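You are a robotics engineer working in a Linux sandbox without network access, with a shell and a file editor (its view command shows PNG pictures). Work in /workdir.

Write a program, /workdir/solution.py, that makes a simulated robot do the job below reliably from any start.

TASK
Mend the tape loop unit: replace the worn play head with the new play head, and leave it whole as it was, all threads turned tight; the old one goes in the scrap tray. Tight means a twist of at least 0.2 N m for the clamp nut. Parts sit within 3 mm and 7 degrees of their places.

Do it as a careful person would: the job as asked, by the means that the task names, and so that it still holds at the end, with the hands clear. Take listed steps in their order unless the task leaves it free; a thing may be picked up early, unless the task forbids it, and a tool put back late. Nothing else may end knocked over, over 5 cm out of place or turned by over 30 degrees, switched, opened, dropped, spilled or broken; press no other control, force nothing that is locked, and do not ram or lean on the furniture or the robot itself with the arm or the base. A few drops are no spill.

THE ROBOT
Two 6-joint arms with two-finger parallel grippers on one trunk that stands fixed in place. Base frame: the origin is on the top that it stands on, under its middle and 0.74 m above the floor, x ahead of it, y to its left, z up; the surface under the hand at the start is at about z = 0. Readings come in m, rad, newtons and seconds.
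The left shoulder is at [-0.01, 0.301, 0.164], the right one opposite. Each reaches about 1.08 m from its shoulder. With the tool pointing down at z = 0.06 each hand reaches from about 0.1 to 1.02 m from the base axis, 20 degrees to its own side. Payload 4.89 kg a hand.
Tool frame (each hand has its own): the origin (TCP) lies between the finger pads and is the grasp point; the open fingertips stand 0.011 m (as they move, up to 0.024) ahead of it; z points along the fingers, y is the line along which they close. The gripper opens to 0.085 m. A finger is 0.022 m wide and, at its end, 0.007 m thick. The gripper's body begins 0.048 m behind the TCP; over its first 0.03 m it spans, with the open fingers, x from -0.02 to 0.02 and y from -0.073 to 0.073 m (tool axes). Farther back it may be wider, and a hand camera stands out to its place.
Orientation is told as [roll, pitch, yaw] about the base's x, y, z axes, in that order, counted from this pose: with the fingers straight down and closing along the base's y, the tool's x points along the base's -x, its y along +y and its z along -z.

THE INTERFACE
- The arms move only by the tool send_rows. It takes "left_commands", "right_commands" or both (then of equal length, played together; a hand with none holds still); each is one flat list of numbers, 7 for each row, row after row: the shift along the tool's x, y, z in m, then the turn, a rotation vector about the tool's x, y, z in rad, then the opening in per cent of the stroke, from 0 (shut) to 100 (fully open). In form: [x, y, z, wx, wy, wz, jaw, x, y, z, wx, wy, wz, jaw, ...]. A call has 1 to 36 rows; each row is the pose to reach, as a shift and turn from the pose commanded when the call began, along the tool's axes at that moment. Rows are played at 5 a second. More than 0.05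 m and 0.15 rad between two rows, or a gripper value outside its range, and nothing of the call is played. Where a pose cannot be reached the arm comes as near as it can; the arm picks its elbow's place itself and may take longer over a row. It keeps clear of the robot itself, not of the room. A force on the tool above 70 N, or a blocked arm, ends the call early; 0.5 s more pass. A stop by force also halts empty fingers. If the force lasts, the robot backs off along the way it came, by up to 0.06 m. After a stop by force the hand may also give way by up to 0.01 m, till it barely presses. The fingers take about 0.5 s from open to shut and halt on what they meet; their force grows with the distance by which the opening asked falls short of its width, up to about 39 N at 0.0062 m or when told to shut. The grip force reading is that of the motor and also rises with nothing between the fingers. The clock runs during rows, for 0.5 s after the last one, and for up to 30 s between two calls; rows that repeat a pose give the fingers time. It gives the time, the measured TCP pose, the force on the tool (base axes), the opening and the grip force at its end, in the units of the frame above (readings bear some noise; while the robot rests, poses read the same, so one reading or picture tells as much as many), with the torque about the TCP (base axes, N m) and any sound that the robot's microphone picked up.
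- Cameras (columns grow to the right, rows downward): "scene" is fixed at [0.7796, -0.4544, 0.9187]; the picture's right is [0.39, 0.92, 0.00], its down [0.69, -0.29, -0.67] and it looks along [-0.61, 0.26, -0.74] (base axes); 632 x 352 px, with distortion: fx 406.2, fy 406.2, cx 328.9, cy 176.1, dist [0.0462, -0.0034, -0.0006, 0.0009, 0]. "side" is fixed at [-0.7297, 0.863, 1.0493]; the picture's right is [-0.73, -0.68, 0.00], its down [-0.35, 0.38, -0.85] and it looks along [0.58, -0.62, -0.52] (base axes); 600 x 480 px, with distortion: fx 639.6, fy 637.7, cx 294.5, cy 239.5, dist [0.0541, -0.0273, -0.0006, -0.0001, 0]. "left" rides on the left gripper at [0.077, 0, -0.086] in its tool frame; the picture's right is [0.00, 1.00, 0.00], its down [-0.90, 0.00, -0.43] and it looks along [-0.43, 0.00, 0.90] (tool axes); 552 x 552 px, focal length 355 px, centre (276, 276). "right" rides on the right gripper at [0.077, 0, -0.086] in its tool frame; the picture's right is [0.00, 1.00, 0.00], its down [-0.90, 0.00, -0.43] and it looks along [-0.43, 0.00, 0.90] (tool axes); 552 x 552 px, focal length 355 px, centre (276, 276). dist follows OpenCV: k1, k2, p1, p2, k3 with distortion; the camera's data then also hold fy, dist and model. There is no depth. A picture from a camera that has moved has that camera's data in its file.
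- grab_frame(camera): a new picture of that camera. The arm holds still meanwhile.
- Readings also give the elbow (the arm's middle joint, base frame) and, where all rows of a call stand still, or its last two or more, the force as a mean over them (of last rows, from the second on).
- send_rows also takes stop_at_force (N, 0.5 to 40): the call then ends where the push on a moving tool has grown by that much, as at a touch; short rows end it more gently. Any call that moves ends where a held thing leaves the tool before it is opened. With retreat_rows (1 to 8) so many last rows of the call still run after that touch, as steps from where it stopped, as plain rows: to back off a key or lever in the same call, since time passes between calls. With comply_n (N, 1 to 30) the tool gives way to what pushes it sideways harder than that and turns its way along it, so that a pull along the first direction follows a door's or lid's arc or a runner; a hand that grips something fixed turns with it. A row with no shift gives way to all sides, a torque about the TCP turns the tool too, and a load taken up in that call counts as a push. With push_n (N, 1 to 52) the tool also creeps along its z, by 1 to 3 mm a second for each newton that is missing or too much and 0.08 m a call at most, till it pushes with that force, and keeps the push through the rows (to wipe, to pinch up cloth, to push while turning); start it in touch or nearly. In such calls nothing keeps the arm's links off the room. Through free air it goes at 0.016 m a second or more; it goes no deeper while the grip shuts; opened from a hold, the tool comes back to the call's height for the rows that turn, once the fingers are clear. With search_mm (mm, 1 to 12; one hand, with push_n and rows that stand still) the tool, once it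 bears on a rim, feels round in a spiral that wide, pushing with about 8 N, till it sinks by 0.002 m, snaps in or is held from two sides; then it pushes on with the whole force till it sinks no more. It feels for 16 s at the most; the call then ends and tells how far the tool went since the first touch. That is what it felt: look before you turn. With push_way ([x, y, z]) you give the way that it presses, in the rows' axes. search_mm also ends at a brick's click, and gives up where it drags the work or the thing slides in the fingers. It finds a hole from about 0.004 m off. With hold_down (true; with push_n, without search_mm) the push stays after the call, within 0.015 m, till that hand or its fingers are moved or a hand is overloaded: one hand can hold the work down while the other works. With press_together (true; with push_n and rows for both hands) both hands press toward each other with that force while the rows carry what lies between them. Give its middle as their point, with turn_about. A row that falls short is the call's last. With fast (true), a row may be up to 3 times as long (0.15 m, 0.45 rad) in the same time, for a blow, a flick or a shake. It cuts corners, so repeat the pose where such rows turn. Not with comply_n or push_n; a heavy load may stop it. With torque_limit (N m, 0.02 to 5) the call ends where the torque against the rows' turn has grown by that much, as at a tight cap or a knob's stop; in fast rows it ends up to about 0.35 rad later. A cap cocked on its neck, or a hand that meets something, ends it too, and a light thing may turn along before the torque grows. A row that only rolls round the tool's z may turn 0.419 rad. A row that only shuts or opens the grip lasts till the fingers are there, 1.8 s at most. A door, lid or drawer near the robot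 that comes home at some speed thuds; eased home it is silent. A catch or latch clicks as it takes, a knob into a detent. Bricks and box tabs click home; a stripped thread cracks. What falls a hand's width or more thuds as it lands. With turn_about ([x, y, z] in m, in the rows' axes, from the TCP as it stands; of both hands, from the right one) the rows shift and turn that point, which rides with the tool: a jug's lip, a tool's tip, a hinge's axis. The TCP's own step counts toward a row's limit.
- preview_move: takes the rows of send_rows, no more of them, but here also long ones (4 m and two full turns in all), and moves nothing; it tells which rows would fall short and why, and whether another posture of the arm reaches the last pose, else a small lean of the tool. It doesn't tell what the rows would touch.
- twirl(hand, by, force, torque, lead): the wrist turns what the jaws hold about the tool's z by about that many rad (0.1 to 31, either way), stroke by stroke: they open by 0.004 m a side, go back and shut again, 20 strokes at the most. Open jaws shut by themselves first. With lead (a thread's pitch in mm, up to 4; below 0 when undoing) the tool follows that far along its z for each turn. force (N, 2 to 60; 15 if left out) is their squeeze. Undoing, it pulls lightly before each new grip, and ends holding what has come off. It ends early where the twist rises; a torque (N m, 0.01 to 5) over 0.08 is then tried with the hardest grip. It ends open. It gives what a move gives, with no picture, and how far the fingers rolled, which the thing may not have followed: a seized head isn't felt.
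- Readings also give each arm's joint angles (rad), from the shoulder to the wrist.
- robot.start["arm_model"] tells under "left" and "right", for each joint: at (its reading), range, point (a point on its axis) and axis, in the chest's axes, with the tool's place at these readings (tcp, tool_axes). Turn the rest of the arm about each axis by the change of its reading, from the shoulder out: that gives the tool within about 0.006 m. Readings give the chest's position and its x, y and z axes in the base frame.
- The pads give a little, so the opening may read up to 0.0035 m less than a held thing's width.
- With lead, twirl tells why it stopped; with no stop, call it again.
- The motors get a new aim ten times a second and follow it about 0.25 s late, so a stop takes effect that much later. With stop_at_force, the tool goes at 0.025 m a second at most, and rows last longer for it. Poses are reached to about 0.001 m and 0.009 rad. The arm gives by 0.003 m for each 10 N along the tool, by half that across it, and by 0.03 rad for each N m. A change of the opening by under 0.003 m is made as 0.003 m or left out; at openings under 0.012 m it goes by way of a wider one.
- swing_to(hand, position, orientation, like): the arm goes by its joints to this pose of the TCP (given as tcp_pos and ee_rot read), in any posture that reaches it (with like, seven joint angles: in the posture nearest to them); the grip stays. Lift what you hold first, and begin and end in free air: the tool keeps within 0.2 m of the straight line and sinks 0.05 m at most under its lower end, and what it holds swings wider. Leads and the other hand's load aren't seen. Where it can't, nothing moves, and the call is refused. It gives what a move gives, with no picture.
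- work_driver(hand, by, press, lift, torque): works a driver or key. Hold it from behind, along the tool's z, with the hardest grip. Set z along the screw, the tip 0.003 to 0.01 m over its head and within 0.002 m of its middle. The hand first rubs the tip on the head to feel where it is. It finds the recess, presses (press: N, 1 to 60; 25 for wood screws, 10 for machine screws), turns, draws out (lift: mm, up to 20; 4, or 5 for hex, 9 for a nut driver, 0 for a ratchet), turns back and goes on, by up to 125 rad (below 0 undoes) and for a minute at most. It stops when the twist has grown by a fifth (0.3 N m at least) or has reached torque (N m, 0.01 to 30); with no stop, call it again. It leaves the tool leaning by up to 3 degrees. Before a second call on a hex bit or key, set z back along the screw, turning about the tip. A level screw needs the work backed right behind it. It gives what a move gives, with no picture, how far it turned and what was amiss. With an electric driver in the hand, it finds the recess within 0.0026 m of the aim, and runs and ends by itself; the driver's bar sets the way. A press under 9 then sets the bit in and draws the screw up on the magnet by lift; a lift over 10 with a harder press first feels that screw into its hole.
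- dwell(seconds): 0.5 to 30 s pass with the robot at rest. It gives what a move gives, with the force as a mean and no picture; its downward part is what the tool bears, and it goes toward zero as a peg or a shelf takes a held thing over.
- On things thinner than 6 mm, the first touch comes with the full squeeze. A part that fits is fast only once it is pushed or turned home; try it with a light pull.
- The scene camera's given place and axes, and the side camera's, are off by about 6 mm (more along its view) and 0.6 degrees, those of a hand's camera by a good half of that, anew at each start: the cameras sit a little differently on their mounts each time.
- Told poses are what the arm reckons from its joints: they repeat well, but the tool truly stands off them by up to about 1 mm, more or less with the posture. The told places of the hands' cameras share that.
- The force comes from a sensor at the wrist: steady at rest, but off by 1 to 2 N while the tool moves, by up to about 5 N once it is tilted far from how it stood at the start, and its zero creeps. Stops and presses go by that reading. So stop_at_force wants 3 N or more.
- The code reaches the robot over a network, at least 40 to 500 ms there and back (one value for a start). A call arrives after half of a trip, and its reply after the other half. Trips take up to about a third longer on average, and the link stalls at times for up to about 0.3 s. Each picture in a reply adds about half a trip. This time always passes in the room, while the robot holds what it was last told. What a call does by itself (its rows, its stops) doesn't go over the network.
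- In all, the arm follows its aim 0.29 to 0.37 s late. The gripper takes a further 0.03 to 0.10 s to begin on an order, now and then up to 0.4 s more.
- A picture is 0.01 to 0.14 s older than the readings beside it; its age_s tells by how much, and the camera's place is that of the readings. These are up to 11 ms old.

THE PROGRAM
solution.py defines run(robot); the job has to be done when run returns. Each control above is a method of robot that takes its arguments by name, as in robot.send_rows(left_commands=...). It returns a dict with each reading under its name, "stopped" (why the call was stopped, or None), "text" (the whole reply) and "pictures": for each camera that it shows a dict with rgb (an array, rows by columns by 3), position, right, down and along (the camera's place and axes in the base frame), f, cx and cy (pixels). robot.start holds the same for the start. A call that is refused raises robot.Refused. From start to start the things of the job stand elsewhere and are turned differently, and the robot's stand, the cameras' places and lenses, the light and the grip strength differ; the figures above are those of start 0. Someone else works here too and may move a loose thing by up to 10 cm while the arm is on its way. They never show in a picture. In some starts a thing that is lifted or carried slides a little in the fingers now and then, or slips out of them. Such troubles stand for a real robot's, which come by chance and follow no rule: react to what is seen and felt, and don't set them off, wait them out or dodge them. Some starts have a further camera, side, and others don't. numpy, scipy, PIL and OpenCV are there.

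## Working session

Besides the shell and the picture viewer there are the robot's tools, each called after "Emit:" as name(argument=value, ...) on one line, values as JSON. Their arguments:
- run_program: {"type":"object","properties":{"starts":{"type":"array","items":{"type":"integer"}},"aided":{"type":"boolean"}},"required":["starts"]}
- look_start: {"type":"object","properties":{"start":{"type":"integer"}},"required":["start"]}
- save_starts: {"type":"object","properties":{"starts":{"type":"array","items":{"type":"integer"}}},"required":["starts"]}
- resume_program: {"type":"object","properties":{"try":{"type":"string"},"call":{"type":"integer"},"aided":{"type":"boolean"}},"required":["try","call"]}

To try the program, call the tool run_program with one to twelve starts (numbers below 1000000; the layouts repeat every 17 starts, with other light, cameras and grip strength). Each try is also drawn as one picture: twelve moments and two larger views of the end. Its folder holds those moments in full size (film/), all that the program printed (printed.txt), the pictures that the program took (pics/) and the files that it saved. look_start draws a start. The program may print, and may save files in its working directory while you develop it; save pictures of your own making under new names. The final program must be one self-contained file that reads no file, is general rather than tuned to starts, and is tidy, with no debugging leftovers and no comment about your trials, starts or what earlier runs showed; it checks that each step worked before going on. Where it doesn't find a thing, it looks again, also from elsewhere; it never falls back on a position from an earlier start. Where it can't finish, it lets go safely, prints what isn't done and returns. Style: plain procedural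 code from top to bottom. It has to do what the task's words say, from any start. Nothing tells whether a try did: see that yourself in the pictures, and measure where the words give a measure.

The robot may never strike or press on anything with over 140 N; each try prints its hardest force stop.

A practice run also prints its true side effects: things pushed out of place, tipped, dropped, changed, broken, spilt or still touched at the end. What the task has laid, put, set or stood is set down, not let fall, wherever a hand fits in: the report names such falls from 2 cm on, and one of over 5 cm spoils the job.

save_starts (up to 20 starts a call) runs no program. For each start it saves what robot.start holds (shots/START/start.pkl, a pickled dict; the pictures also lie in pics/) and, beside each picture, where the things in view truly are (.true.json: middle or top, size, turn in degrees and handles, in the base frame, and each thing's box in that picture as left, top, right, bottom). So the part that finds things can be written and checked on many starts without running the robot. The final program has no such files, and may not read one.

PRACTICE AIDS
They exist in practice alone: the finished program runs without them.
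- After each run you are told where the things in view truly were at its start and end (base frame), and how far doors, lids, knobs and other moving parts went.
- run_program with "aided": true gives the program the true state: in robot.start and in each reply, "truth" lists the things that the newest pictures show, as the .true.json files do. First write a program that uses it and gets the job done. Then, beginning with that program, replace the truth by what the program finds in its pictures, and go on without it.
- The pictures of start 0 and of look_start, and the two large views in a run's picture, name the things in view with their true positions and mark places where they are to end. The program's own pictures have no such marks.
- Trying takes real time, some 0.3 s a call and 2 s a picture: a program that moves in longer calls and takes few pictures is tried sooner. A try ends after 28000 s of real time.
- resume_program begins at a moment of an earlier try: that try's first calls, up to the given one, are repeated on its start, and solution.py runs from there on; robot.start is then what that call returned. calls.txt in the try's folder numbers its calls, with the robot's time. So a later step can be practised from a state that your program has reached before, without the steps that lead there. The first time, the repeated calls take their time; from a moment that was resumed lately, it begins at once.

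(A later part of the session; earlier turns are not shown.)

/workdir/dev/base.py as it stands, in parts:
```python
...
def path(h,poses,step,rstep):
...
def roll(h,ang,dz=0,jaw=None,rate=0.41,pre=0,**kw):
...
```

```bash
cd /workdir; cut -c1-230 runs/012_start0/printed.txt; tail -1 runs/012_start0/calls.txt
```

```text
l mv [186.2, -145.5, 115.9] err [0.0, -0.5, -0.1] [4, 2, 0] F [-0.3, -0.2, -0.3] T [0.02, -0.05, 0.02] w 0.018 38.4 t 400.5 
l mv [186.2, -145.5, 115.9] err [0.0, -0.5, -0.1] [4, 2, 0] F [-0.2, 0.1, -0.2] T [-0.01, -0.03, 0.03] w 0.0288 0.0 t 401.9 
l mv [186.5, -144.4, 176.4] err [0.3, 0.6, 0.4] [0, 0, 0] F [0.0, 0.0, 0.1] T [0.03, -0.01, -0.01] w 0.0288 0.0 t 403.3 
l mv [531.3, 239.0, 79.9] err [1.3, -0.5, -0.1] [-4, 2, -2] F [-0.7, -0.1, 0.4] T [0.01, -0.12, 0.02] w 0.0468 0.1 t 407.4 
l mv [530.9, 238.9, 25.2] err [0.9, -0.6, -0.8] [-4, 0, -2] F [0.0, -0.2, 0.1] T [0.05, -0.04, 0.02] w 0.0468 0.0 t 409.1 
l mv [530.9, 238.9, 25.2] err [0.9, -0.6, -0.8] [-4, 0, -2] F [0.3, -0.1, 0.1] T [0.03, 0.0, 0.03] w 0.0288 38.7 t 410.4 
l mv [530.8, 238.8, 44.6] err [0.8, -0.7, -0.4] [-4, 0, -2] F [0.1, 0.0, -0.7] T [0.01, 0.0, -0.03] w 0.0288 38.2 t 412.1 
    TRUE head shield [0.53, 0.239, 0.025] [0.097, 0.029, 0.011] 0.0 0 [0.019, 0.03]
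l mv [480.8, 239.6, 59.6] err [0.8, -0.4, -0.4] [-4, 0, 0] F [0.0, 0.2, -0.9] T [0.0, -0.01, 0.0] w 0.0288 38.7 t 413.8 
    TRUE head shield [0.53, 0.239, 0.025] [0.097, 0.029, 0.011] 0.0 0 [0.019, 0.03]
l mv [300.8, 179.9, 59.5] err [0.8, -0.1, -0.5] [-4, 0, -2] F [0.4, 0.3, -0.3] T [-0.03, 0.04, 0.01] w 0.0288 39.0 t 416.8 
    TRUE head shield [0.3, 0.18, 0.04] [0.097, 0.029, 0.011] 0.0 0 [0.034, 0.045]
l mv [183.7, -108.9, 170.0] err [0.1, 0.3, 0.0] [-1, -2, 3] F [-0.3, -0.4, -0.3] T [0.06, -0.05, -0.01] w 0.0288 39.2 t 422.8 
    TRUE head shield [0.184, -0.108, 0.146] [0.097, 0.029, 0.011] -86.0 0 [0.141, 0.152]
l mv [184.2, -109.0, 140.4] err [0.6, 0.2, 0.4] [-1, -2, 3] F [-0.3, -0.5, 0.0] T [0.09, -0.06, 0.02] w 0.0288 38.4 t 424.0 
l mv [184.0, -108.9, 126.4] err [0.4, 0.3, 9.4] [0, -2, 3] F [-0.3, -0.3, 0.3] T [0.11, -0.06, 0.01] w 0.0288 39.0 t 426.2 ["stopped in row 7 (left hand): the force on the tool changed by as much as was asked; the commanded pose n
x 0.0015 l mv [183.6, -107.7, 126.4] err [-0.3, -0.3, 0.0] [-1, 0, 0] F [-0.4, -0.9, 0.3] T [0.07, -0.08, -0.01] w 0.0288 38.7 t 427.6 
x 0.003 l mv [184.0, -107.1, 126.6] err [0.2, -1.2, 0.2] [-5, 0, -1] F [-0.6, -2.0, 0.6] T [-0.05, -0.04, -0.02] w 0.0288 39.0 t 429.0 
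x -0.0015 l mv [183.7, -110.6, 126.5] err [-0.4, -0.2, 0.1] [-2, 0, 0] F [-0.3, -0.3, 0.3] T [0.05, -0.01, 0.01] w 0.0288 39.2 t 430.4 
x -0.003 l mv [184.3, -111.9, 126.3] err [0.1, -0.0, -0.1] [0, 0, 0] F [-0.5, 1.2, 0.2] T [0.05, -0.04, -0.01] w 0.0288 39.0 t 431.8 
x 0 l mv [184.2, -109.6, 126.2] err [0.2, -0.7, -0.2] [-2, 0, 0] F [-0.2, -0.2, -0.2] T [0.06, -0.02, -0.01] w 0.0288 38.7 t 433.2 
y 0.0015 l mv [185.3, -109.0, 126.5] err [-0.2, -0.2, 0.1] [-2, 0, 0] F [-0.7, 0.1, 0.7] T [0.01, -0.04, 0.02] w 0.0288 39.2 t 434.6 
y 0.003 l mv [186.2, -108.9, 126.8] err [-0.8, -0.2, 0.4] [-2, 6, 2] F [-3.6, -0.7, 1.4] T [0.04, 0.05, 0.08] w 0.0288 39.2 t 436.0 
y -0.0015 l mv [182.4, -109.3, 126.6] err [-0.1, -0.3, 0.2] [-2, 2, -7] F [0.4, 0.0, -0.6] T [0.04, 0.0, 0.0] w 0.0288 38.7 t 437.4 
y -0.003 l mv [181.4, -109.2, 126.4] err [0.4, -0.1, 0.0] [-2, 0, -7] F [1.3, 0.4, 0.1] T [-0.07, -0.09, 0.03] w 0.0288 39.1 t 438.8 
y 0 l mv [183.8, -109.3, 126.3] err [-0.2, -0.4, -0.1] [0, 2, -7] F [0.2, 0.1, -0.8] T [0.01, 0.02, 0.0] w 0.0288 38.6 t 440.2 
l mv [186.1, -106.8, 135.8] err [-0.0, -0.1, -0.2] [-2, 2, -7] F [-0.2, -0.2, -0.3] T [0.04, -0.06, 0.0] w 0.0288 38.9 t 441.4 
SEARCH shield
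l mv [182.7, -107.7, 126.3] err [-3.4, -1.0, -9.7] [0, -1, 4] F [-0.3, -1.1, 0.9] T [0.06, -0.1, 0.0] w 0.0288 39.3 t 450.9 ['the left tool went since the first touch: [-0.0033, -0.0007, -0.0087]', 'stopped in row 4 (left hand): i
l mv [182.7, -107.7, 126.3] err [0.0, 0.0, 0.0] [0, 0, 0] F [-0.2, -0.3, 0.0] T [0.05, -0.07, 0.01] w 0.0472 0.1 t 452.3 
l mv [182.5, -107.7, 186.1] err [-0.2, 0.0, -0.2] [-2, 0, 0] F [0.0, 0.1, -0.8] T [0.0, -0.01, 0.0] w 0.0472 0.0 t 453.6 
    TRUE erase head [0.181, -0.074, 0.091] [0.018, 0.022, 0.03] -85.0 0 [0.076, 0.106]
    TRUE record head [0.184, -0.109, 0.091] [0.018, 0.022, 0.03] -86.0 0 [0.076, 0.106]
    TRUE new play head [0.16, 0.183, 0.011] [0.018, 0.022, 0.03] -86.0 90 [-0.001, 0.023]
    TRUE head shield [0.183, -0.108, 0.103] [0.097, 0.029, 0.011] -86.0 0 [0.097, 0.108]
    TRUE head cover [0.47, 0.33, 0.033] [0.197, 0.052, 0.065] 0.0 0 [0.0, 0.065]
    TRUE worn play head [0.186, -0.144, 0.091] [0.018, 0.022, 0.03] -86.0 0 [0.076, 0.106]
    TRUE spare head pad [0.22, 0.2, 0.006] [0.07, 0.07, 0.012] -83.0 0 [0.0, 0.012]
l mv [470.1, 330.3, 110.6] err [0.1, 0.3, 0.6] [2, 0, 0] F [-0.7, 0.6, 0.1] T [-0.08, -0.12, 0.02] w 0.0852 0.1 t 458.6 
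l mv [469.9, 330.7, 56.0] err [-0.1, 0.5, 0.5] [2, -2, 0] F [0.2, -0.2, -0.2] T [0.04, 0.01, 0.02] w 0.0852 0.1 t 460.3 
l mv [469.8, 330.6, 56.2] err [-0.2, 0.4, 0.7] [2, -2, 0] F [-0.2, -0.1, 0.0] T [0.01, -0.1, -0.01] w 0.052 38.5 t 462.4 
l mv [469.2, 330.4, 80.2] err [-0.8, 0.4, 0.2] [2, -2, 0] F [-0.3, 0.2, -1.0] T [-0.02, -0.06, -0.02] w 0.052 38.3 t 464.1 
l mv [183.4, -109.6, 199.9] err [-0.2, -0.4, -0.1] [1, -4, 3] F [0.5, 0.5, -0.8] T [-0.06, 0.05, 0.0] w 0.052 38.4 t 470.3 
    TRUE tape loop unit [0.196, -0.108, 0.066] [0.3, 0.18, 0.132] -86.0 0 [0.0, 0.132]
    TRUE head cover [0.184, -0.11, 0.176] [0.197, 0.052, 0.065] -86.0 0 [0.143, 0.209]
l mv [183.9, -109.1, 165.3] err [0.3, 0.1, 0.3] [1, -4, 3] F [-0.6, -0.2, -0.8] T [0.06, -0.11, 0.02] w 0.052 38.6 t 472.9 
x 0.003 l mv [183.8, -106.3, 164.9] err [0.4, -0.1, -0.1] [1, -4, 3] F [-0.4, 0.0, -1.0] T [0.01, -0.09, 0.03] w 0.052 38.3 t 474.4 
x 0.006 l mv [183.2, -103.2, 164.6] err [0.0, 0.0, -0.4] [1, -4, 3] F [0.3, -0.1, -1.0] T [0.02, 0.02, 0.01] w 0.052 38.6 t 475.8 
x -0.003 l mv [184.0, -111.8, 165.0] err [0.2, 0.4, 0.0] [1, -4, 3] F [-0.5, 0.5, -1.5] T [-0.06, -0.09, 0.0] w 0.052 38.0 t 477.2 
x -0.006 l mv [183.6, -115.2, 164.7] err [-0.4, -0.0, -0.3] [1, -4, 3] F [-0.2, 0.3, -1.5] T [-0.03, -0.03, 0.01] w 0.052 38.2 t 478.6 
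x 0 l mv [183.5, -109.3, 165.2] err [-0.1, -0.1, 0.2] [1, -4, 3] F [0.0, 0.4, -1.0] T [-0.03, -0.02, 0.01] w 0.052 38.6 t 480.0 
y 0.003 l mv [186.0, -109.2, 164.8] err [-0.6, -0.2, -0.2] [1, -4, 3] F [0.0, 0.3, -1.0] T [-0.05, -0.01, 0.02] w 0.052 38.8 t 481.4 
y 0.006 l mv [189.6, -108.6, 165.3] err [0.0, 0.2, 0.3] [1, -4, 3] F [-0.5, 0.4, -1.2] T [-0.06, -0.08, 0.0] w 0.052 38.0 t 482.8 
y -0.003 l mv [180.7, -109.3, 165.1] err [0.1, 0.1, 0.1] [1, -4, 3] F [0.1, 0.0, -1.3] T [0.02, -0.03, 0.01] w 0.052 38.1 t 484.2 
y -0.006 l mv [177.5, -109.4, 165.0] err [-0.1, 0.2, 0.0] [1, -4, 3] F [0.4, -0.3, -1.1] T [0.04, 0.03, 0.0] w 0.052 38.6 t 485.6 
y 0 l mv [183.2, -109.7, 164.5] err [-0.4, -0.5, -0.5] [1, -4, 3] F [0.2, -0.1, -1.0] T [0.02, 0.0, 0.02] w 0.052 38.0 t 487.0 
l mv [183.8, -109.4, 129.8] err [0.2, -0.2, 9.8] [-2, -2, 4] F [-0.7, 0.1, 0.4] T [-0.06, -0.08, 0.02] w 0.052 38.4 t 490.6 ["stopped in row 14 (left hand): the force on the tool changed by as much as was asked; the commanded pose
l mv [183.8, -109.4, 129.7] err [0.0, 0.0, 0.9] [0, 0, 0] F [-0.3, 0.7, 2.3] T [-0.09, -0.01, 0.01] w 0.052 38.0 t 491.6 
l mv [183.8, -109.4, 129.7] err [0.0, 0.0, 1.9] [0, 0, 0] F [-1.1, 1.2, 4.8] T [-0.07, -0.07, 0.01] w 0.052 38.6 t 492.6 
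l mv [183.9, -109.5, 129.7] err [0.1, -0.1, 2.9] [0, 0, 0] F [-1.1, 2.0, 7.5] T [-0.07, -0.02, 0.01] w 0.052 38.7 t 493.7 
l mv [183.9, -109.5, 129.6] err [0.1, -0.1, 3.8] [0, 0, 0] F [-0.5, 1.7, 7.2] T [-0.02, 0.05, 0.01] w 0.052 38.5 t 494.7 
l mv [184.0, -109.5, 129.6] err [0.2, -0.1, 4.8] [0, 0, 0] F [-1.1, 2.6, 10.1] T [-0.02, 0.03, 0.01] w 0.052 38.4 t 495.7 
l mv [184.1, -109.6, 129.6] err [0.3, -0.2, 5.8] [0, 0, 0] F [-1.5, 3.0, 12.3] T [0.02, 0.03, 0.01] w 0.052 39.3 t 496.7 
l mv [184.1, -109.6, 129.5] err [0.3, -0.2, 6.7] [0, 0, 0] F [-1.9, 3.6, 14.8] T [0.05, 0.04, 0.01] w 0.052 38.1 t 497.7 
l mv [184.1, -109.7, 129.5] err [0.3, -0.3, 7.7] [0, 0, 0] F [-2.0, 4.5, 17.1] T [0.05, 0.07, 0.01] w 0.052 38.8 t 498.8 
l mv [184.1, -109.8, 129.3] err [0.3, -0.4, 8.5] [2, -2, 0] F [-2.4, 4.6, 19.1] T [0.13, 0.05, 0.02] w 0.052 38.3 t 499.7 
l mv [183.7, -109.0, 128.3] err [-0.1, 0.4, 8.5] [0, 0, 0] F [-2.1, 7.4, 22.8] T [0.1, 0.2, 0.09] w 0.052 38.6 t 500.7 ['heard: snap']
    TRUE head cover [0.184, -0.109, 0.105] [0.197, 0.052, 0.065] -86.0 0 [0.072, 0.137]
l mv [183.7, -109.0, 128.3] err [-0.1, 0.4, 9.5] [0, 0, 0] F [-2.2, 5.8, 22.9] T [0.04, 0.33, 0.1] w 0.052 38.8 t 502.0 
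l mv [183.7, -109.0, 128.3] err [-0.1, 0.4, 10.5] [0, 0, 0] F [-2.7, 5.7, 24.8] T [0.08, 0.27, 0.02] w 0.052 39.0 t 503.0 
l mv [183.7, -109.0, 128.3] err [-0.1, 0.4, 11.5] [0, 0, 0] F [-2.6, 7.3, 28.4] T [0.16, 0.28, 0.11] w 0.052 38.2 t 504.0 
    TRUE head cover [0.184, -0.109, 0.105] [0.197, 0.052, 0.065] -86.0 0 [0.072, 0.137]
386 504.1 s grab_frame
```

```bash
cd /workdir; cat > dev/chroma.py <<'EOF'
import sys,pickle,numpy as np,cv2
rows=[]
for f in sys.argv[1:]:
    d=pickle.load(open(f,'rb')); rgb=d['pictures']['left']['rgb'].astype(np.float32)
    b=cv2.GaussianBlur(rgb,(0,0),1.0)+4
    lg=np.log(b); c=lg[...,2]-lg[...,0]; g=lg[...,1]-0.5*(lg[...,0]+lg[...,2]); L=b.mean(2)
    m=(L>60); c0=np.median(c[m]); g0=np.median(g[m]); print(f,c0,g0,np.median(L[m]))
    cc=cv2.applyColorMap(np.clip((c-c0+0.3)/1.3*255,0,255).astype(np.uint8),cv2.COLORMAP_TURBO)
    gg=cv2.applyColorMap(np.clip((g-g0+0.3)/0.6*255,0,255).astype(np.uint8),cv2.COLORMAP_TURBO)
    rows.append(np.vstack([cv2.resize(x[::-1,::-1],(380,380),interpolation=cv2.INTER_AREA) for x in (rgb[:,:,::-1].astype(np.uint8),cc,gg)]))
cv2.imwrite('tmp/m.png',np.hstack(rows))
EOF
python dev/chroma.py runs/008_start2/ob.pkl runs/008_start8/hd1.pkl runs/010_start0/s_above.pkl runs/008_start11/ob.pkl runs/007_start0/n1_left.pkl
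```

```text
runs/008_start2/ob.pkl -0.6595974 0.07800865 125.49875
runs/008_start8/hd1.pkl -0.81289077 0.10873699 124.94583
runs/010_start0/s_above.pkl -0.7835765 0.083405256 92.59317
runs/008_start11/ob.pkl -0.78639936 0.06638622 117.098
runs/007_start0/n1_left.pkl -0.77494717 0.07948208 117.51819
```

View /workdir/tmp/m.png

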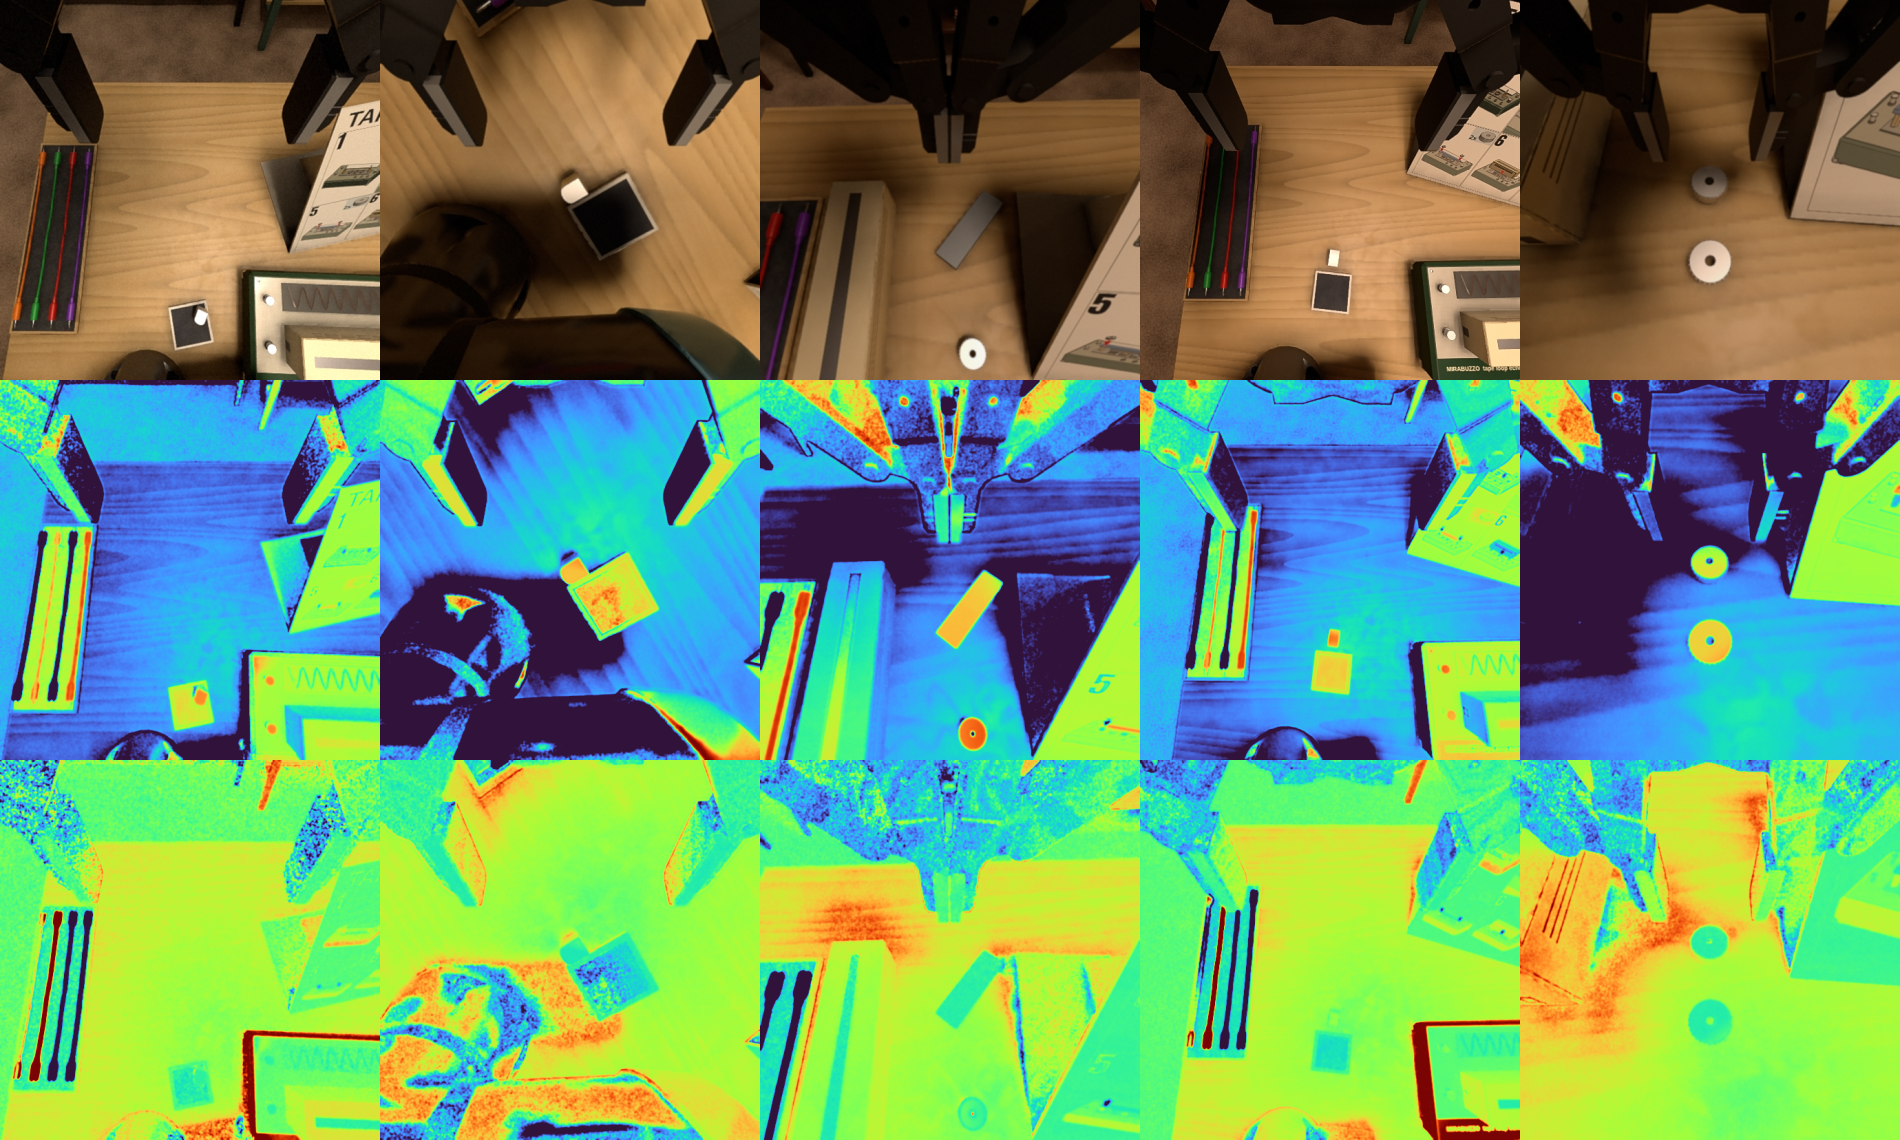

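```bash
cd /workdir; cat > dev/rect.py <<'EOF'
import sys,pickle,numpy as np,cv2
def rect(f,c,yaw,z,hx,hy,res):
    d=pickle.load(open(f,'rb')); p=d['pictures']['left']
    X,Y=np.meshgrid(np.arange(-hx,hx,res),np.arange(hy,-hy,-res))
    P=np.stack([c[0]+np.cos(yaw)*X-np.sin(yaw)*Y,c[1]+np.sin(yaw)*X+np.cos(yaw)*Y,X*0+z],-1)-p['position']
    w=P@p['along']; u=p['cx']+p['f']*(P@p['right'])/w; v=p['cy']+p['f']*(P@p['down'])/w
    im=cv2.remap(p['rgb'][:,:,::-1],u.astype('f4'),v.astype('f4'),cv2.INTER_CUBIC)
    im=(255*(im/255.)**0.7).astype(np.uint8)
    for x in np.arange(-hx,hx+1e-9,0.02):
        i=int(round((x+hx)/res)); cv2.line(im,(i,0),(i,8),(255,255,0)); cv2.putText(im,'%d'%round(x*1000),(i-10,20),0,0.35,(255,255,0))
    for y in np.arange(-hy,hy+1e-9,0.02):
        i=int(round((hy-y)/res)); cv2.line(im,(0,i),(8,i),(255,255,0)); cv2.putText(im,'%d'%round(y*1000),(10,i+4),0,0.35,(255,255,0))
    return im
if __name__=='__main__':
    a=rect('runs/007_start0/hd_c.pkl',(0.1838,-0.109),np.radians(-86),0.072,0.16,0.12,0.00035)
    ims=[a]
    for f in ('runs/008_start2/cal3.pkl','runs/008_start11/cal0.pkl','runs/008_start3/cal1.pkl'):
        d=pickle.load(open(f,'rb')); t=[t for t in d['truth'] if t['name']=='head cover'][0]
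        ims.append(rect(f,t['centre'],np.radians(t['yaw']),0.072,0.16,0.12,0.00035))
    cv2.imwrite('tmp/m.png',np.vstack([np.hstack(ims[:2]),np.hstack(ims[2:])]))
EOF
python dev/rect.py
```

```text
(no output)
```

View /workdir/tmp/m.png

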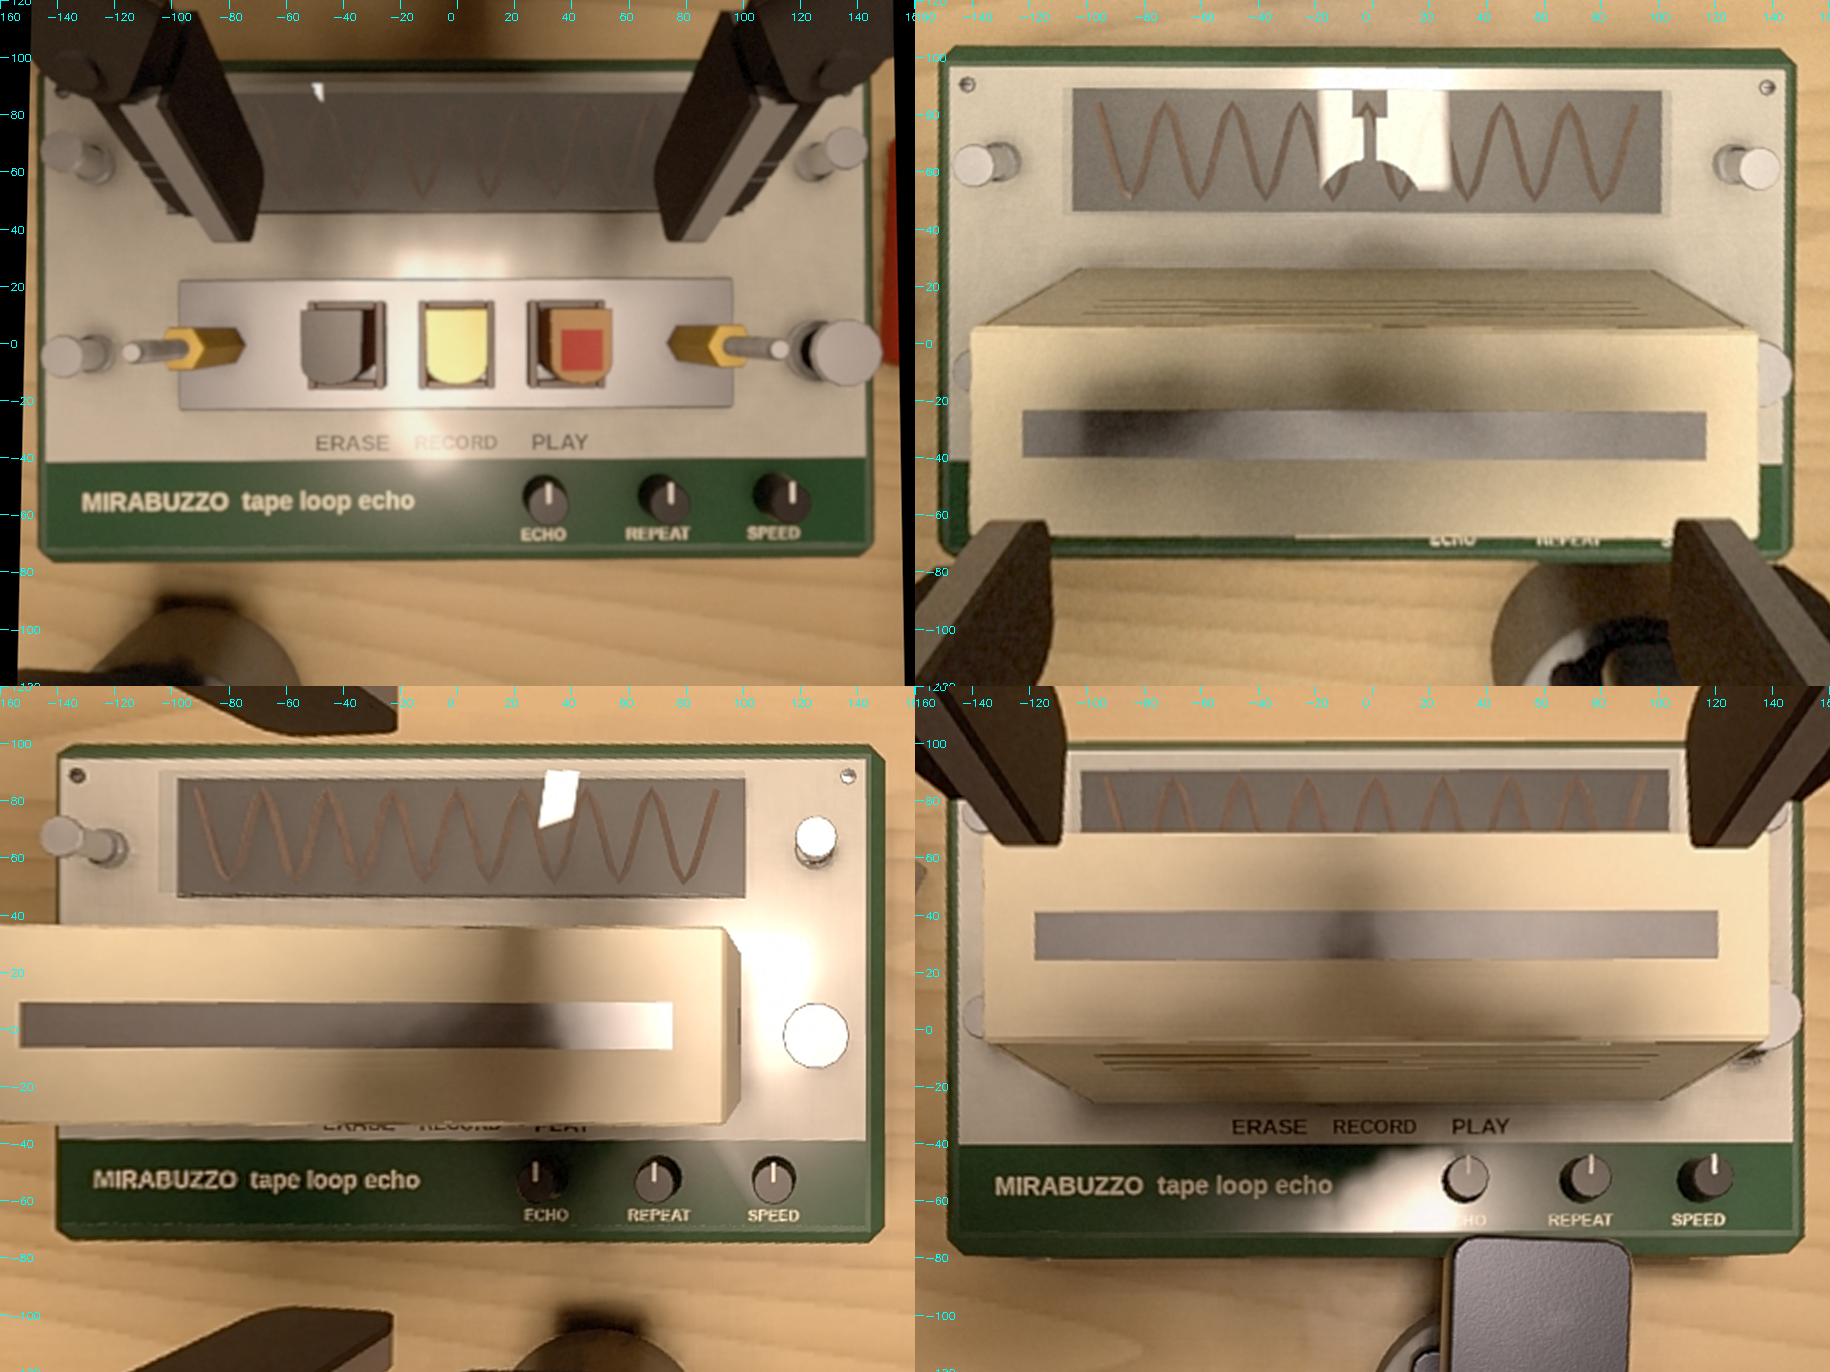

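```bash
cd /workdir; cat > dev/v0.py <<'EOF'
import numpy as np, cv2, pickle
from scipy.spatial.transform import Rotation
R0=np.diag([-1.,1,-1])
def frame(p=(0,0,0),yaw=0.,pitch=0.,roll=0.):
    T=np.eye(4); T[:3,:3]=Rotation.from_euler('xyz',[roll,pitch,yaw]).as_matrix(); T[:3,3]=p; return T
def shift(d):
    T=np.eye(4); T[:3,:3]=Rotation.from_rotvec(d[3:]).as_matrix(); T[:3,3]=d[:3]; return T
def apply(T,P): return P@T[:3,:3].T+T[:3,3]
BRIGHT=[[0,3.3,0],[2.0,0,0]]; DARK=[[0,3.3,0],[-2.5,0,0]]; LIGHTER=[[2.,0,0]]*2; DARKER=[[-2.5,0,0]]*2; GREYER=[[0,5.,0]]*2; BLUE=[[0,1.7,0]]*2; RED=[[0,0,-2.]]*2
def ring(corners,z,kind,gap):
    rows=[]; c=np.array(corners,float)
    for a,b in zip(c,np.roll(c,-1,0)):
        L=np.linalg.norm(b-a); n=max(1,round(L/gap)); t=(b-a)/L
        for s in (np.arange(n)+.5)/n: rows.append([*(a+s*(b-a)),z,t[1],-t[0],0,*np.ravel(kind)])
    return np.array(rows)
def box(x0,x1,y0,y1): return [(x0,y0),(x1,y0),(x1,y1),(x0,y1)]
def circle(r,n=20,x=0): return [(x+r*np.cos(a),r*np.sin(a)) for a in np.arange(n)*2*np.pi/n]
S={'mount':np.eye(4),'wood':np.array([0,-.78,-.3])}
def make_view(pic,width):
    rgb=pic['rgb'].astype(np.float32)
    soft=cv2.GaussianBlur(rgb,(0,0),0.8)+4; lg=np.log(soft)
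    tone=np.dstack([np.log(soft.mean(2)),lg[...,2]-lg[...,0],lg[...,1]-lg[...,0]])
    T=np.eye(4); T[:3]=np.column_stack([pic['right'],pic['down'],pic['along'],pic['position']])
    T[:3,:3]=Rotation.from_matrix(T[:3,:3]).as_matrix()
    return dict(rgb=rgb,tone=tone,told=T,f=pic['f'],c=np.array([pic['cx'],pic['cy']]),width=width)
def load(f):
    d=pickle.load(open(f,'rb')); v=make_view(d['pictures']['left'],d['last']['left_grip_width'] if 'last' in d else 0.085); v['truth']={t['name']:t for t in d.get('truth',[])}; v['last']=d.get('last'); v['name']=f
    return v
def project(v,P,mount=None):
    T=v['told']@(S['mount'] if mount is None else mount)
    q=(P-T[:3,3])@T[:3,:3]
    return v['c']-PIX+v['f']*q[...,:2]/np.maximum(q[...,2:],1e-3)
PIX=0.5
def visible(v,uv):
    H,W=v['rgb'].shape[:2]; d=(uv-v['c'])/v['f']
    return (uv[...,0]>4)&(uv[...,0]<W-5)&(uv[...,1]>4)&((d[...,1]<0.06)|((np.abs(d[...,0])<v['width']/0.28-0.03)&(d[...,1]<0.55)))
def sample(img,uv):
    flat=uv.reshape(-1,2).astype(np.float32); n=len(flat); pad=np.zeros((-n%1024,2),np.float32)
    out=cv2.remap(img,np.vstack([flat,pad]).reshape(-1,1024,2),None,cv2.INTER_LINEAR,borderMode=cv2.BORDER_REPLICATE)
    return out.reshape(-1,3)[:n].reshape(*uv.shape[:-1],3)
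def trace(v,model,T,reach):
    P=apply(T,model[:,:3]); N=model[:,3:6]@T[:3,:3].T
    uv=project(v,P); t=project(v,P+1e-3*np.cross(T[:3,2],N))-uv; t/=np.linalg.norm(t,axis=1,keepdims=True)
    n=np.column_stack([-t[:,1],t[:,0]]); n*=np.sign(np.sum(n*(project(v,P+1e-3*N)-uv),1))[:,None]
    s=np.arange(-reach-3.5,reach+3.6,.5)
    grid=uv[:,None,None]+s[None,:,None,None]*n[:,None,None]+np.array([-1,0,1])[None,None,:,None]*t[:,None,None]
    tone=sample(v['tone'],grid).mean(2); rgb=sample(v['rgb'],grid).mean(2)
    e=np.einsum('psc,pkc->psk',tone[:,:-6]-tone[:,6:],model[:,6:].reshape(-1,2,3)).max(2)[:,4:-4]
    mid=s[7:-7]
    k=np.argmax(np.tanh(e)*(1-0.3*(mid/reach)**2),1); rows=np.arange(len(P))
    strength=e[rows,k]; k=k+7
    step=rgb[rows,k-3]-rgb[rows,k+3]
    win=k[:,None]+np.arange(-6,7)
    g=np.maximum(np.einsum('pwc,pc->pw',rgb[rows[:,None],win-1]-rgb[rows[:,None],win+1],step),0)
    g=np.maximum(g-0.3*g.max(1,keepdims=True),1e-9)
    off=np.sum(g*s[win],1)/g.sum(1)
    seen=visible(v,uv)
    return uv+off[:,None]*n,n,np.clip(2*strength-0.5,0,1)*seen,seen,off
def solve(resid,weight,n,scale):
    x=np.zeros(n); r0=resid(x); J=np.column_stack([(resid(1e-2*e)-r0)/1e-2 for e in np.eye(n)])
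    for _ in range(8):
        w=weight/(1+((r0+J@x)/scale)**2)**2/0.6**2
        x=-np.linalg.solve(J.T@(J*w[:,None])+np.eye(n),J.T@(w*r0))
    return x
def fit(views,model,T,slack,reaches=(6,3,2,2),mount_slack=np.zeros(6)):
    slack=np.array(slack); 
    for reach in reaches:
        found=[trace(v,model,T,reach) for v in views]
        def resid(x):
            P=apply(T@shift(x[:6]*slack),model[:,:3]); M=S['mount']@shift(x[6:]*mount_slack)
            return np.concatenate([np.sum((project(v,P,M)-f[0])*f[1],1) for v,f in zip(views,found)])
        x=solve(resid,np.concatenate([f[2] for f in found]),12,reach/2)
        T=T@shift(x[:6]*slack); S['mount']=S['mount']@shift(x[6:]*mount_slack)
    found=[trace(v,model,T,2) for v in views]
    good=np.concatenate([f[2]*(np.abs(f[4])<1) for f in found]); seen=np.concatenate([f[3] for f in found])
    return T,good.sum()/max(seen.sum(),0.5*len(model)),found
def draw(v,model,T,found=None,k=2):
    im=cv2.resize((255*(v['rgb'][:,:,::-1]/255)**.7).astype(np.uint8),None,fx=k,fy=k,interpolation=cv2.INTER_CUBIC)
    uv=project(v,apply(T,model[:,:3]))
    for i,p in enumerate(uv):
        col=(0,255,0) if found is None else ((0,255,0) if found[2][i]>.3 and abs(found[4][i])<1 else (0,0,255) if found[3][i] else (255,0,0))
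        cv2.circle(im,tuple(int(round(x)) for x in (p+.5)*k-.5),1,col,-1)
    return im[::-1,::-1]
EOF
cat > dev/t1.py <<'EOF'
import sys; sys.path.insert(0,'dev')
from v0 import *
import v0
np.set_printoptions(precision=2,suppress=True,linewidth=200)
parts=[ring(box(-.144,.144,-.040,.096),.072,LIGHTER,.008),ring(box(-.102,.102,.047,.089),.0725,DARKER,.008),ring(box(-.0865,.0865,-.006,.006),.137,GREYER,.006)]
model=np.vstack(parts); pid=np.concatenate([[i]*len(p) for i,p in enumerate(parts)])
for s in (2,3,8,11):
    S['mount']=np.eye(4)
    vs=[load(f'runs/008_start{s}/{n}.pkl') for n in ('cal0','cal1','cal2','cal3','oa')]
    t=vs[0]['truth']['head cover']; T0=frame([*t['centre'][:2],0],np.radians(t['yaw']))
    T,q,found=fit(vs,model,T0,[.01,.01,.001,.002,.002,.05],(10,8,5,3,2,2),np.array([.003]*3+[.006]*3))
    M=S['mount']
    print(s,'q %.2f'%q,'dT',(T[:3,3]-T0[:3,3])*1000,np.degrees(Rotation.from_matrix(T0[:3,:3].T@T[:3,:3]).as_rotvec()),'mount',M[:3,3]*1000,np.degrees(Rotation.from_matrix(M[:3,:3]).as_rotvec()))
    for v,f in zip(vs,found):
        out=[]
        for i in range(3):
            for n in ((0,-1),(1,0),(0,1),(-1,0)):
                m=(pid==i)&(model[:,3:5]@n>.9)&(f[2]>.3)
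                out.append(np.median(f[4][m]) if m.sum()>1 else np.nan)
        print('   ',np.array(out))
    if s==8: cv2.imwrite('tmp/m.png',np.vstack([np.hstack([draw(v,model,T,f) for v,f in zip(vs[i:i+2],found[i:i+2])]) for i in (0,2)])[::1])
EOF
python dev/t1.py
```

```text
2 q 0.79 dT [ -1.51   0.65 -17.7 ] [-0.45 -0.05  0.27] mount [ 0.44 -7.91 20.51] [-0.22  0.2  -0.48]
    [-0.03 -0.1   0.11  0.41  1.23 -1.2  -0.18 -0.03  0.06 -0.93  0.11  0.88]
    [ 0.42 -0.28  0.48  0.05   nan   nan  0.06   nan -0.07   nan  0.75   nan]
    [-0.11  0.09  0.11 -0.3   1.23 -0.39 -0.17 -1.4   0.23  0.63  0.02 -1.5 ]
    [-1.79  0.16  0.69  0.03  0.58 -0.84  0.25 -0.82  0.07   nan  0.11   nan]
    [-0.59 -0.6  -0.19 -0.45  1.07 -1.11 -0.54 -0.99  0.11 -0.52  0.27 -0.79]
3 q 0.77 dT [ -1.1    0.04 -25.09] [-0.42  0.03  0.31] mount [  0.36 -10.01  26.58] [ 0.05  0.1  -0.14]
    [-0.03 -0.07  0.1  -0.07  1.23 -1.13 -0.09 -0.1   0.25 -1.1   0.1   0.08]
    [ 0.43 -0.19  0.25  0.39   nan   nan  0.15   nan -0.24   nan  1.32   nan]
    [-0.03  0.09  0.09 -0.33  1.29 -0.1  -0.09 -1.62  0.28  0.97  0.06 -1.98]
    [  nan  0.16  0.51  0.02  0.84 -0.67  0.18 -0.64  0.13   nan  0.15   nan]
    [-0.4  -0.47 -0.43 -0.6   1.1  -0.71 -0.6  -1.07  0.06 -0.31  0.38 -0.83]
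8 q 0.80 dT [ -2.27  -0.74 -16.27] [-0.55 -0.19 -0.02] mount [ 2.63 -4.67 16.49] [ 0.67 -0.    0.14]
    [-0.06 -0.18  0.23 -0.28  1.21 -1.4  -0.37 -0.66 -0.03 -0.49 -0.06 -0.07]
    [ 0.46 -0.2   0.52 -0.07   nan   nan -0.01   nan -0.06   nan  0.61   nan]
    [ 0.03  0.17  0.51 -0.19  1.1  -0.28 -0.08 -1.57 -0.04  0.7  -0.11 -2.23]
    [  nan  0.14  0.88  0.25  0.73 -0.9   0.02 -1.01  0.05   nan  0.48   nan]
    [-0.56 -0.41 -0.   -0.31  0.92 -1.17 -0.66 -1.17  0.17 -0.6   0.28 -0.78]
11 q 0.81 dT [ -1.17  -0.09 -19.47] [-0.5  -0.09  0.32] mount [ 0.52 -6.79 13.98] [-0.19 -0.   -0.39]
    [-0.26 -0.04  0.1   0.6   1.04 -1.22  0.03  0.25 -0.01 -1.39  0.28  1.29]
    [ 0.8   0.07  0.15 -0.01   nan   nan -0.     nan  0.34   nan  0.45   nan]
    [-0.18  0.53  0.18 -0.02  0.99  0.11  0.11 -1.06  0.01 -0.24  0.29 -0.87]
    [  nan  0.3   0.4   0.29  0.82 -0.49 -0.32 -0.38  0.38   nan -0.13   nan]
    [-0.55 -0.5  -0.21 -0.62  0.98 -0.72 -0.4  -1.13  0.12 -0.49  0.4  -0.93]
```

```bash
cd /workdir; python - <<'EOF'
import re
s=open('dev/v0.py').read()
a=s.index('def solve('); b=s.index('def draw(')
s=s[:a]+'''def fit(views,model,T0,slack,reaches=(6,3,2,2),mount_slack=np.zeros(6)):
    M0=S['mount']; x=np.zeros(12)
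    def poses(x): return T0@shift(x[:6]*slack),M0@shift(x[6:]*mount_slack)
    def misses(x):
        T,M=poses(x); P=apply(T,model[:,:3])
        return np.concatenate([np.sum((project(v,P,M)-f[0])*f[1],1) for v,f in zip(views,found)])
    T=T0
    for reach in reaches:
        found=[trace(v,model,T,reach) for v in views]
        r=misses(x); J=np.column_stack([(misses(x+1e-2*e)-r)/1e-2 for e in np.eye(12)]); r=r-J@x
        weight=np.concatenate([f[2] for f in found])
        for _ in range(8):
            w=weight/(1+((r+J@x)/(reach/2))**2)**2
            x=-np.linalg.solve(J.T@(J*w[:,None])+np.eye(12),J.T@(w*r))
        T,S['mount']=poses(x)
    found=[trace(v,model,T,2) for v in views]
    good=np.concatenate([f[2]*(np.abs(f[4])<1) for f in found]); seen=np.concatenate([f[3] for f in found])
    return T,good.sum()/max(seen.sum(),0.5*len(model)),found
'''+s[b:]
open('dev/v0.py','w').write(s)
EOF
cat > dev/t2.py <<'EOF'
import sys; sys.path.insert(0,'dev')
from v0 import *
from scipy.optimize import least_squares
np.set_printoptions(precision=2,suppress=True,linewidth=200)
def build(p):
    parts=[ring(box(-.144,.144,-.040,.096),.072,LIGHTER,.008),ring(box(-.102,.102,.047,.089),.072,DARKER,.008),ring(box(-.0865,.0865,-.006,.006),.137,GREYER,.006)]
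    for i,m in enumerate(parts):
        m[:,:2]+=m[:,3:5]*(np.abs(m[:,3:4])*p[4*i]+(m[:,4:5]>.5)*p[4*i+1]+(m[:,4:5]<-.5)*p[4*i+(2 if i<2 else 1)])*1e-3; m[:,2]+=p[4*i+3]*1e-3
    return parts
sets={s:[load(f'runs/008_start{s}/{n}.pkl') for n in ('cal0','cal1','cal2','cal3','oa','ob','od','hd0','hd1')] for s in (2,3,8,11)}
sets[0]=[load(f'runs/007_start0/{n}.pkl') for n in ('hd_a','hd_b','hd_c','hd_d','sh_a','sh_b','sh_c','bar_a','bar_b')]
p=np.zeros(12); st={}
for s,vs in sets.items():
    t=vs[0]['truth']['tape loop unit']; T0=frame([*t['centre'][:2],0],np.radians(t['yaw']))@frame([0,-.012,0]); st[s]=[T0,T0,np.eye(4)]
for it in range(4):
    F={}
    for s,vs in sets.items():
        S['mount']=np.eye(4); model=np.vstack(build(p)[:3 if s else 2])
        T,q,F[s]=fit(vs,model,st[s][0],np.array([.01,.01,.0005,.001,.001,.05]),(10,8,5,3,2,2),np.array([.003]*3+[.006]*3))
        st[s][1:]=T,S['mount']; M=S['mount']; T0=st[s][0]
        if it==3:print(s,'q %.2f'%q,'dT',(T[:3,3]-T0[:3,3])*1000,np.degrees(Rotation.from_matrix(T0[:3,:3].T@T[:3,:3]).as_rotvec()),'mount',M[:3,3]*1000,np.degrees(Rotation.from_matrix(M[:3,:3]).as_rotvec()),[round(float(np.sqrt(np.average(np.minimum(f[4]**2,1),weights=f[2]+1e-9))),2) for f in F[s]])
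    def res(x):
        parts=build(x[:12]); out=[x[:12]*0.3]
        for k,(s,vs) in enumerate(sets.items()):
            y=x[12+9*k:21+9*k]; T=st[s][1].copy(); T[2,3]=0; T=T@frame([y[0]*1e-3,y[1]*1e-3,0],y[2]*1e-2); M=st[s][2]@shift(y[3:]*1e-3)
            P=apply(T,np.vstack(parts[:3 if s else 2])[:,:3])
            for v,f in zip(vs,F[s]): out.append((np.sum((project(v,P,M)-f[0])*f[1],1)*f[2])[f[2]>0])
        return np.concatenate(out)
    r=least_squares(res,np.r_[p,np.zeros(9*len(sets))],loss='cauchy',f_scale=0.4,max_nfev=15); p=r.x[:12]; print(p.reshape(3,4).tolist().__repr__()[:0],p)
EOF
python dev/t2.py
```

```text
 [-1.65 -1.46 -0.15 -0.1  -1.91 -1.7   1.77  0.65 -1.51  0.03  0.    0.28]
 [-1.7  -1.62 -0.04 -0.05 -1.93 -1.84  1.91  0.66 -1.47  0.03 -0.    0.39]
 [-1.7  -1.68  0.02 -0.04 -1.93 -1.89  1.96  0.65 -1.46  0.03 -0.    0.42]
2 q 0.85 dT [-0.43  0.17  0.22] [-0.02 -0.    0.08] mount [ 0.9  -1.27  6.62] [-0.16  0.1  -0.29] [0.21, 0.27, 0.29, 0.3, 0.21, 0.2, 0.32, 0.15, 0.43]
3 q 0.89 dT [-0.07  0.45  0.28] [0.02 0.05 0.2 ] mount [ 0.64 -1.86  5.93] [-0.1   0.04 -0.04] [0.2, 0.33, 0.22, 0.34, 0.21, 0.18, 0.25, 0.85, 0.37]
8 q 0.88 dT [-1.05 -0.13  0.2 ] [-0.06 -0.   -0.01] mount [2.5  1.61 3.97] [0.77 0.01 0.16] [0.33, 0.19, 0.29, 0.27, 0.25, 0.26, 0.22, 0.87, 0.87]
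11 q 0.86 dT [-0.03 -0.76 -0.2 ] [-0.03 -0.02  0.22] mount [ 0.69  0.03 -0.92] [-0.19 -0.04 -0.27] [0.26, 0.26, 0.23, 0.24, 0.23, 0.18, 0.25, 0.88, 0.66]
0 q 0.85 dT [ 0.53  0.04 -0.  ] [0.02 0.03 0.12] mount [ 0.08 -0.19  1.6 ] [-0.26 -0.18  0.13] [0.32, 0.43, 0.24, 0.21, 0.34, 0.28, 0.21, 0.27, 0.46]
 [-1.7  -1.71  0.05 -0.04 -1.93 -1.92  1.99  0.64 -1.46  0.03  0.    0.44]
```

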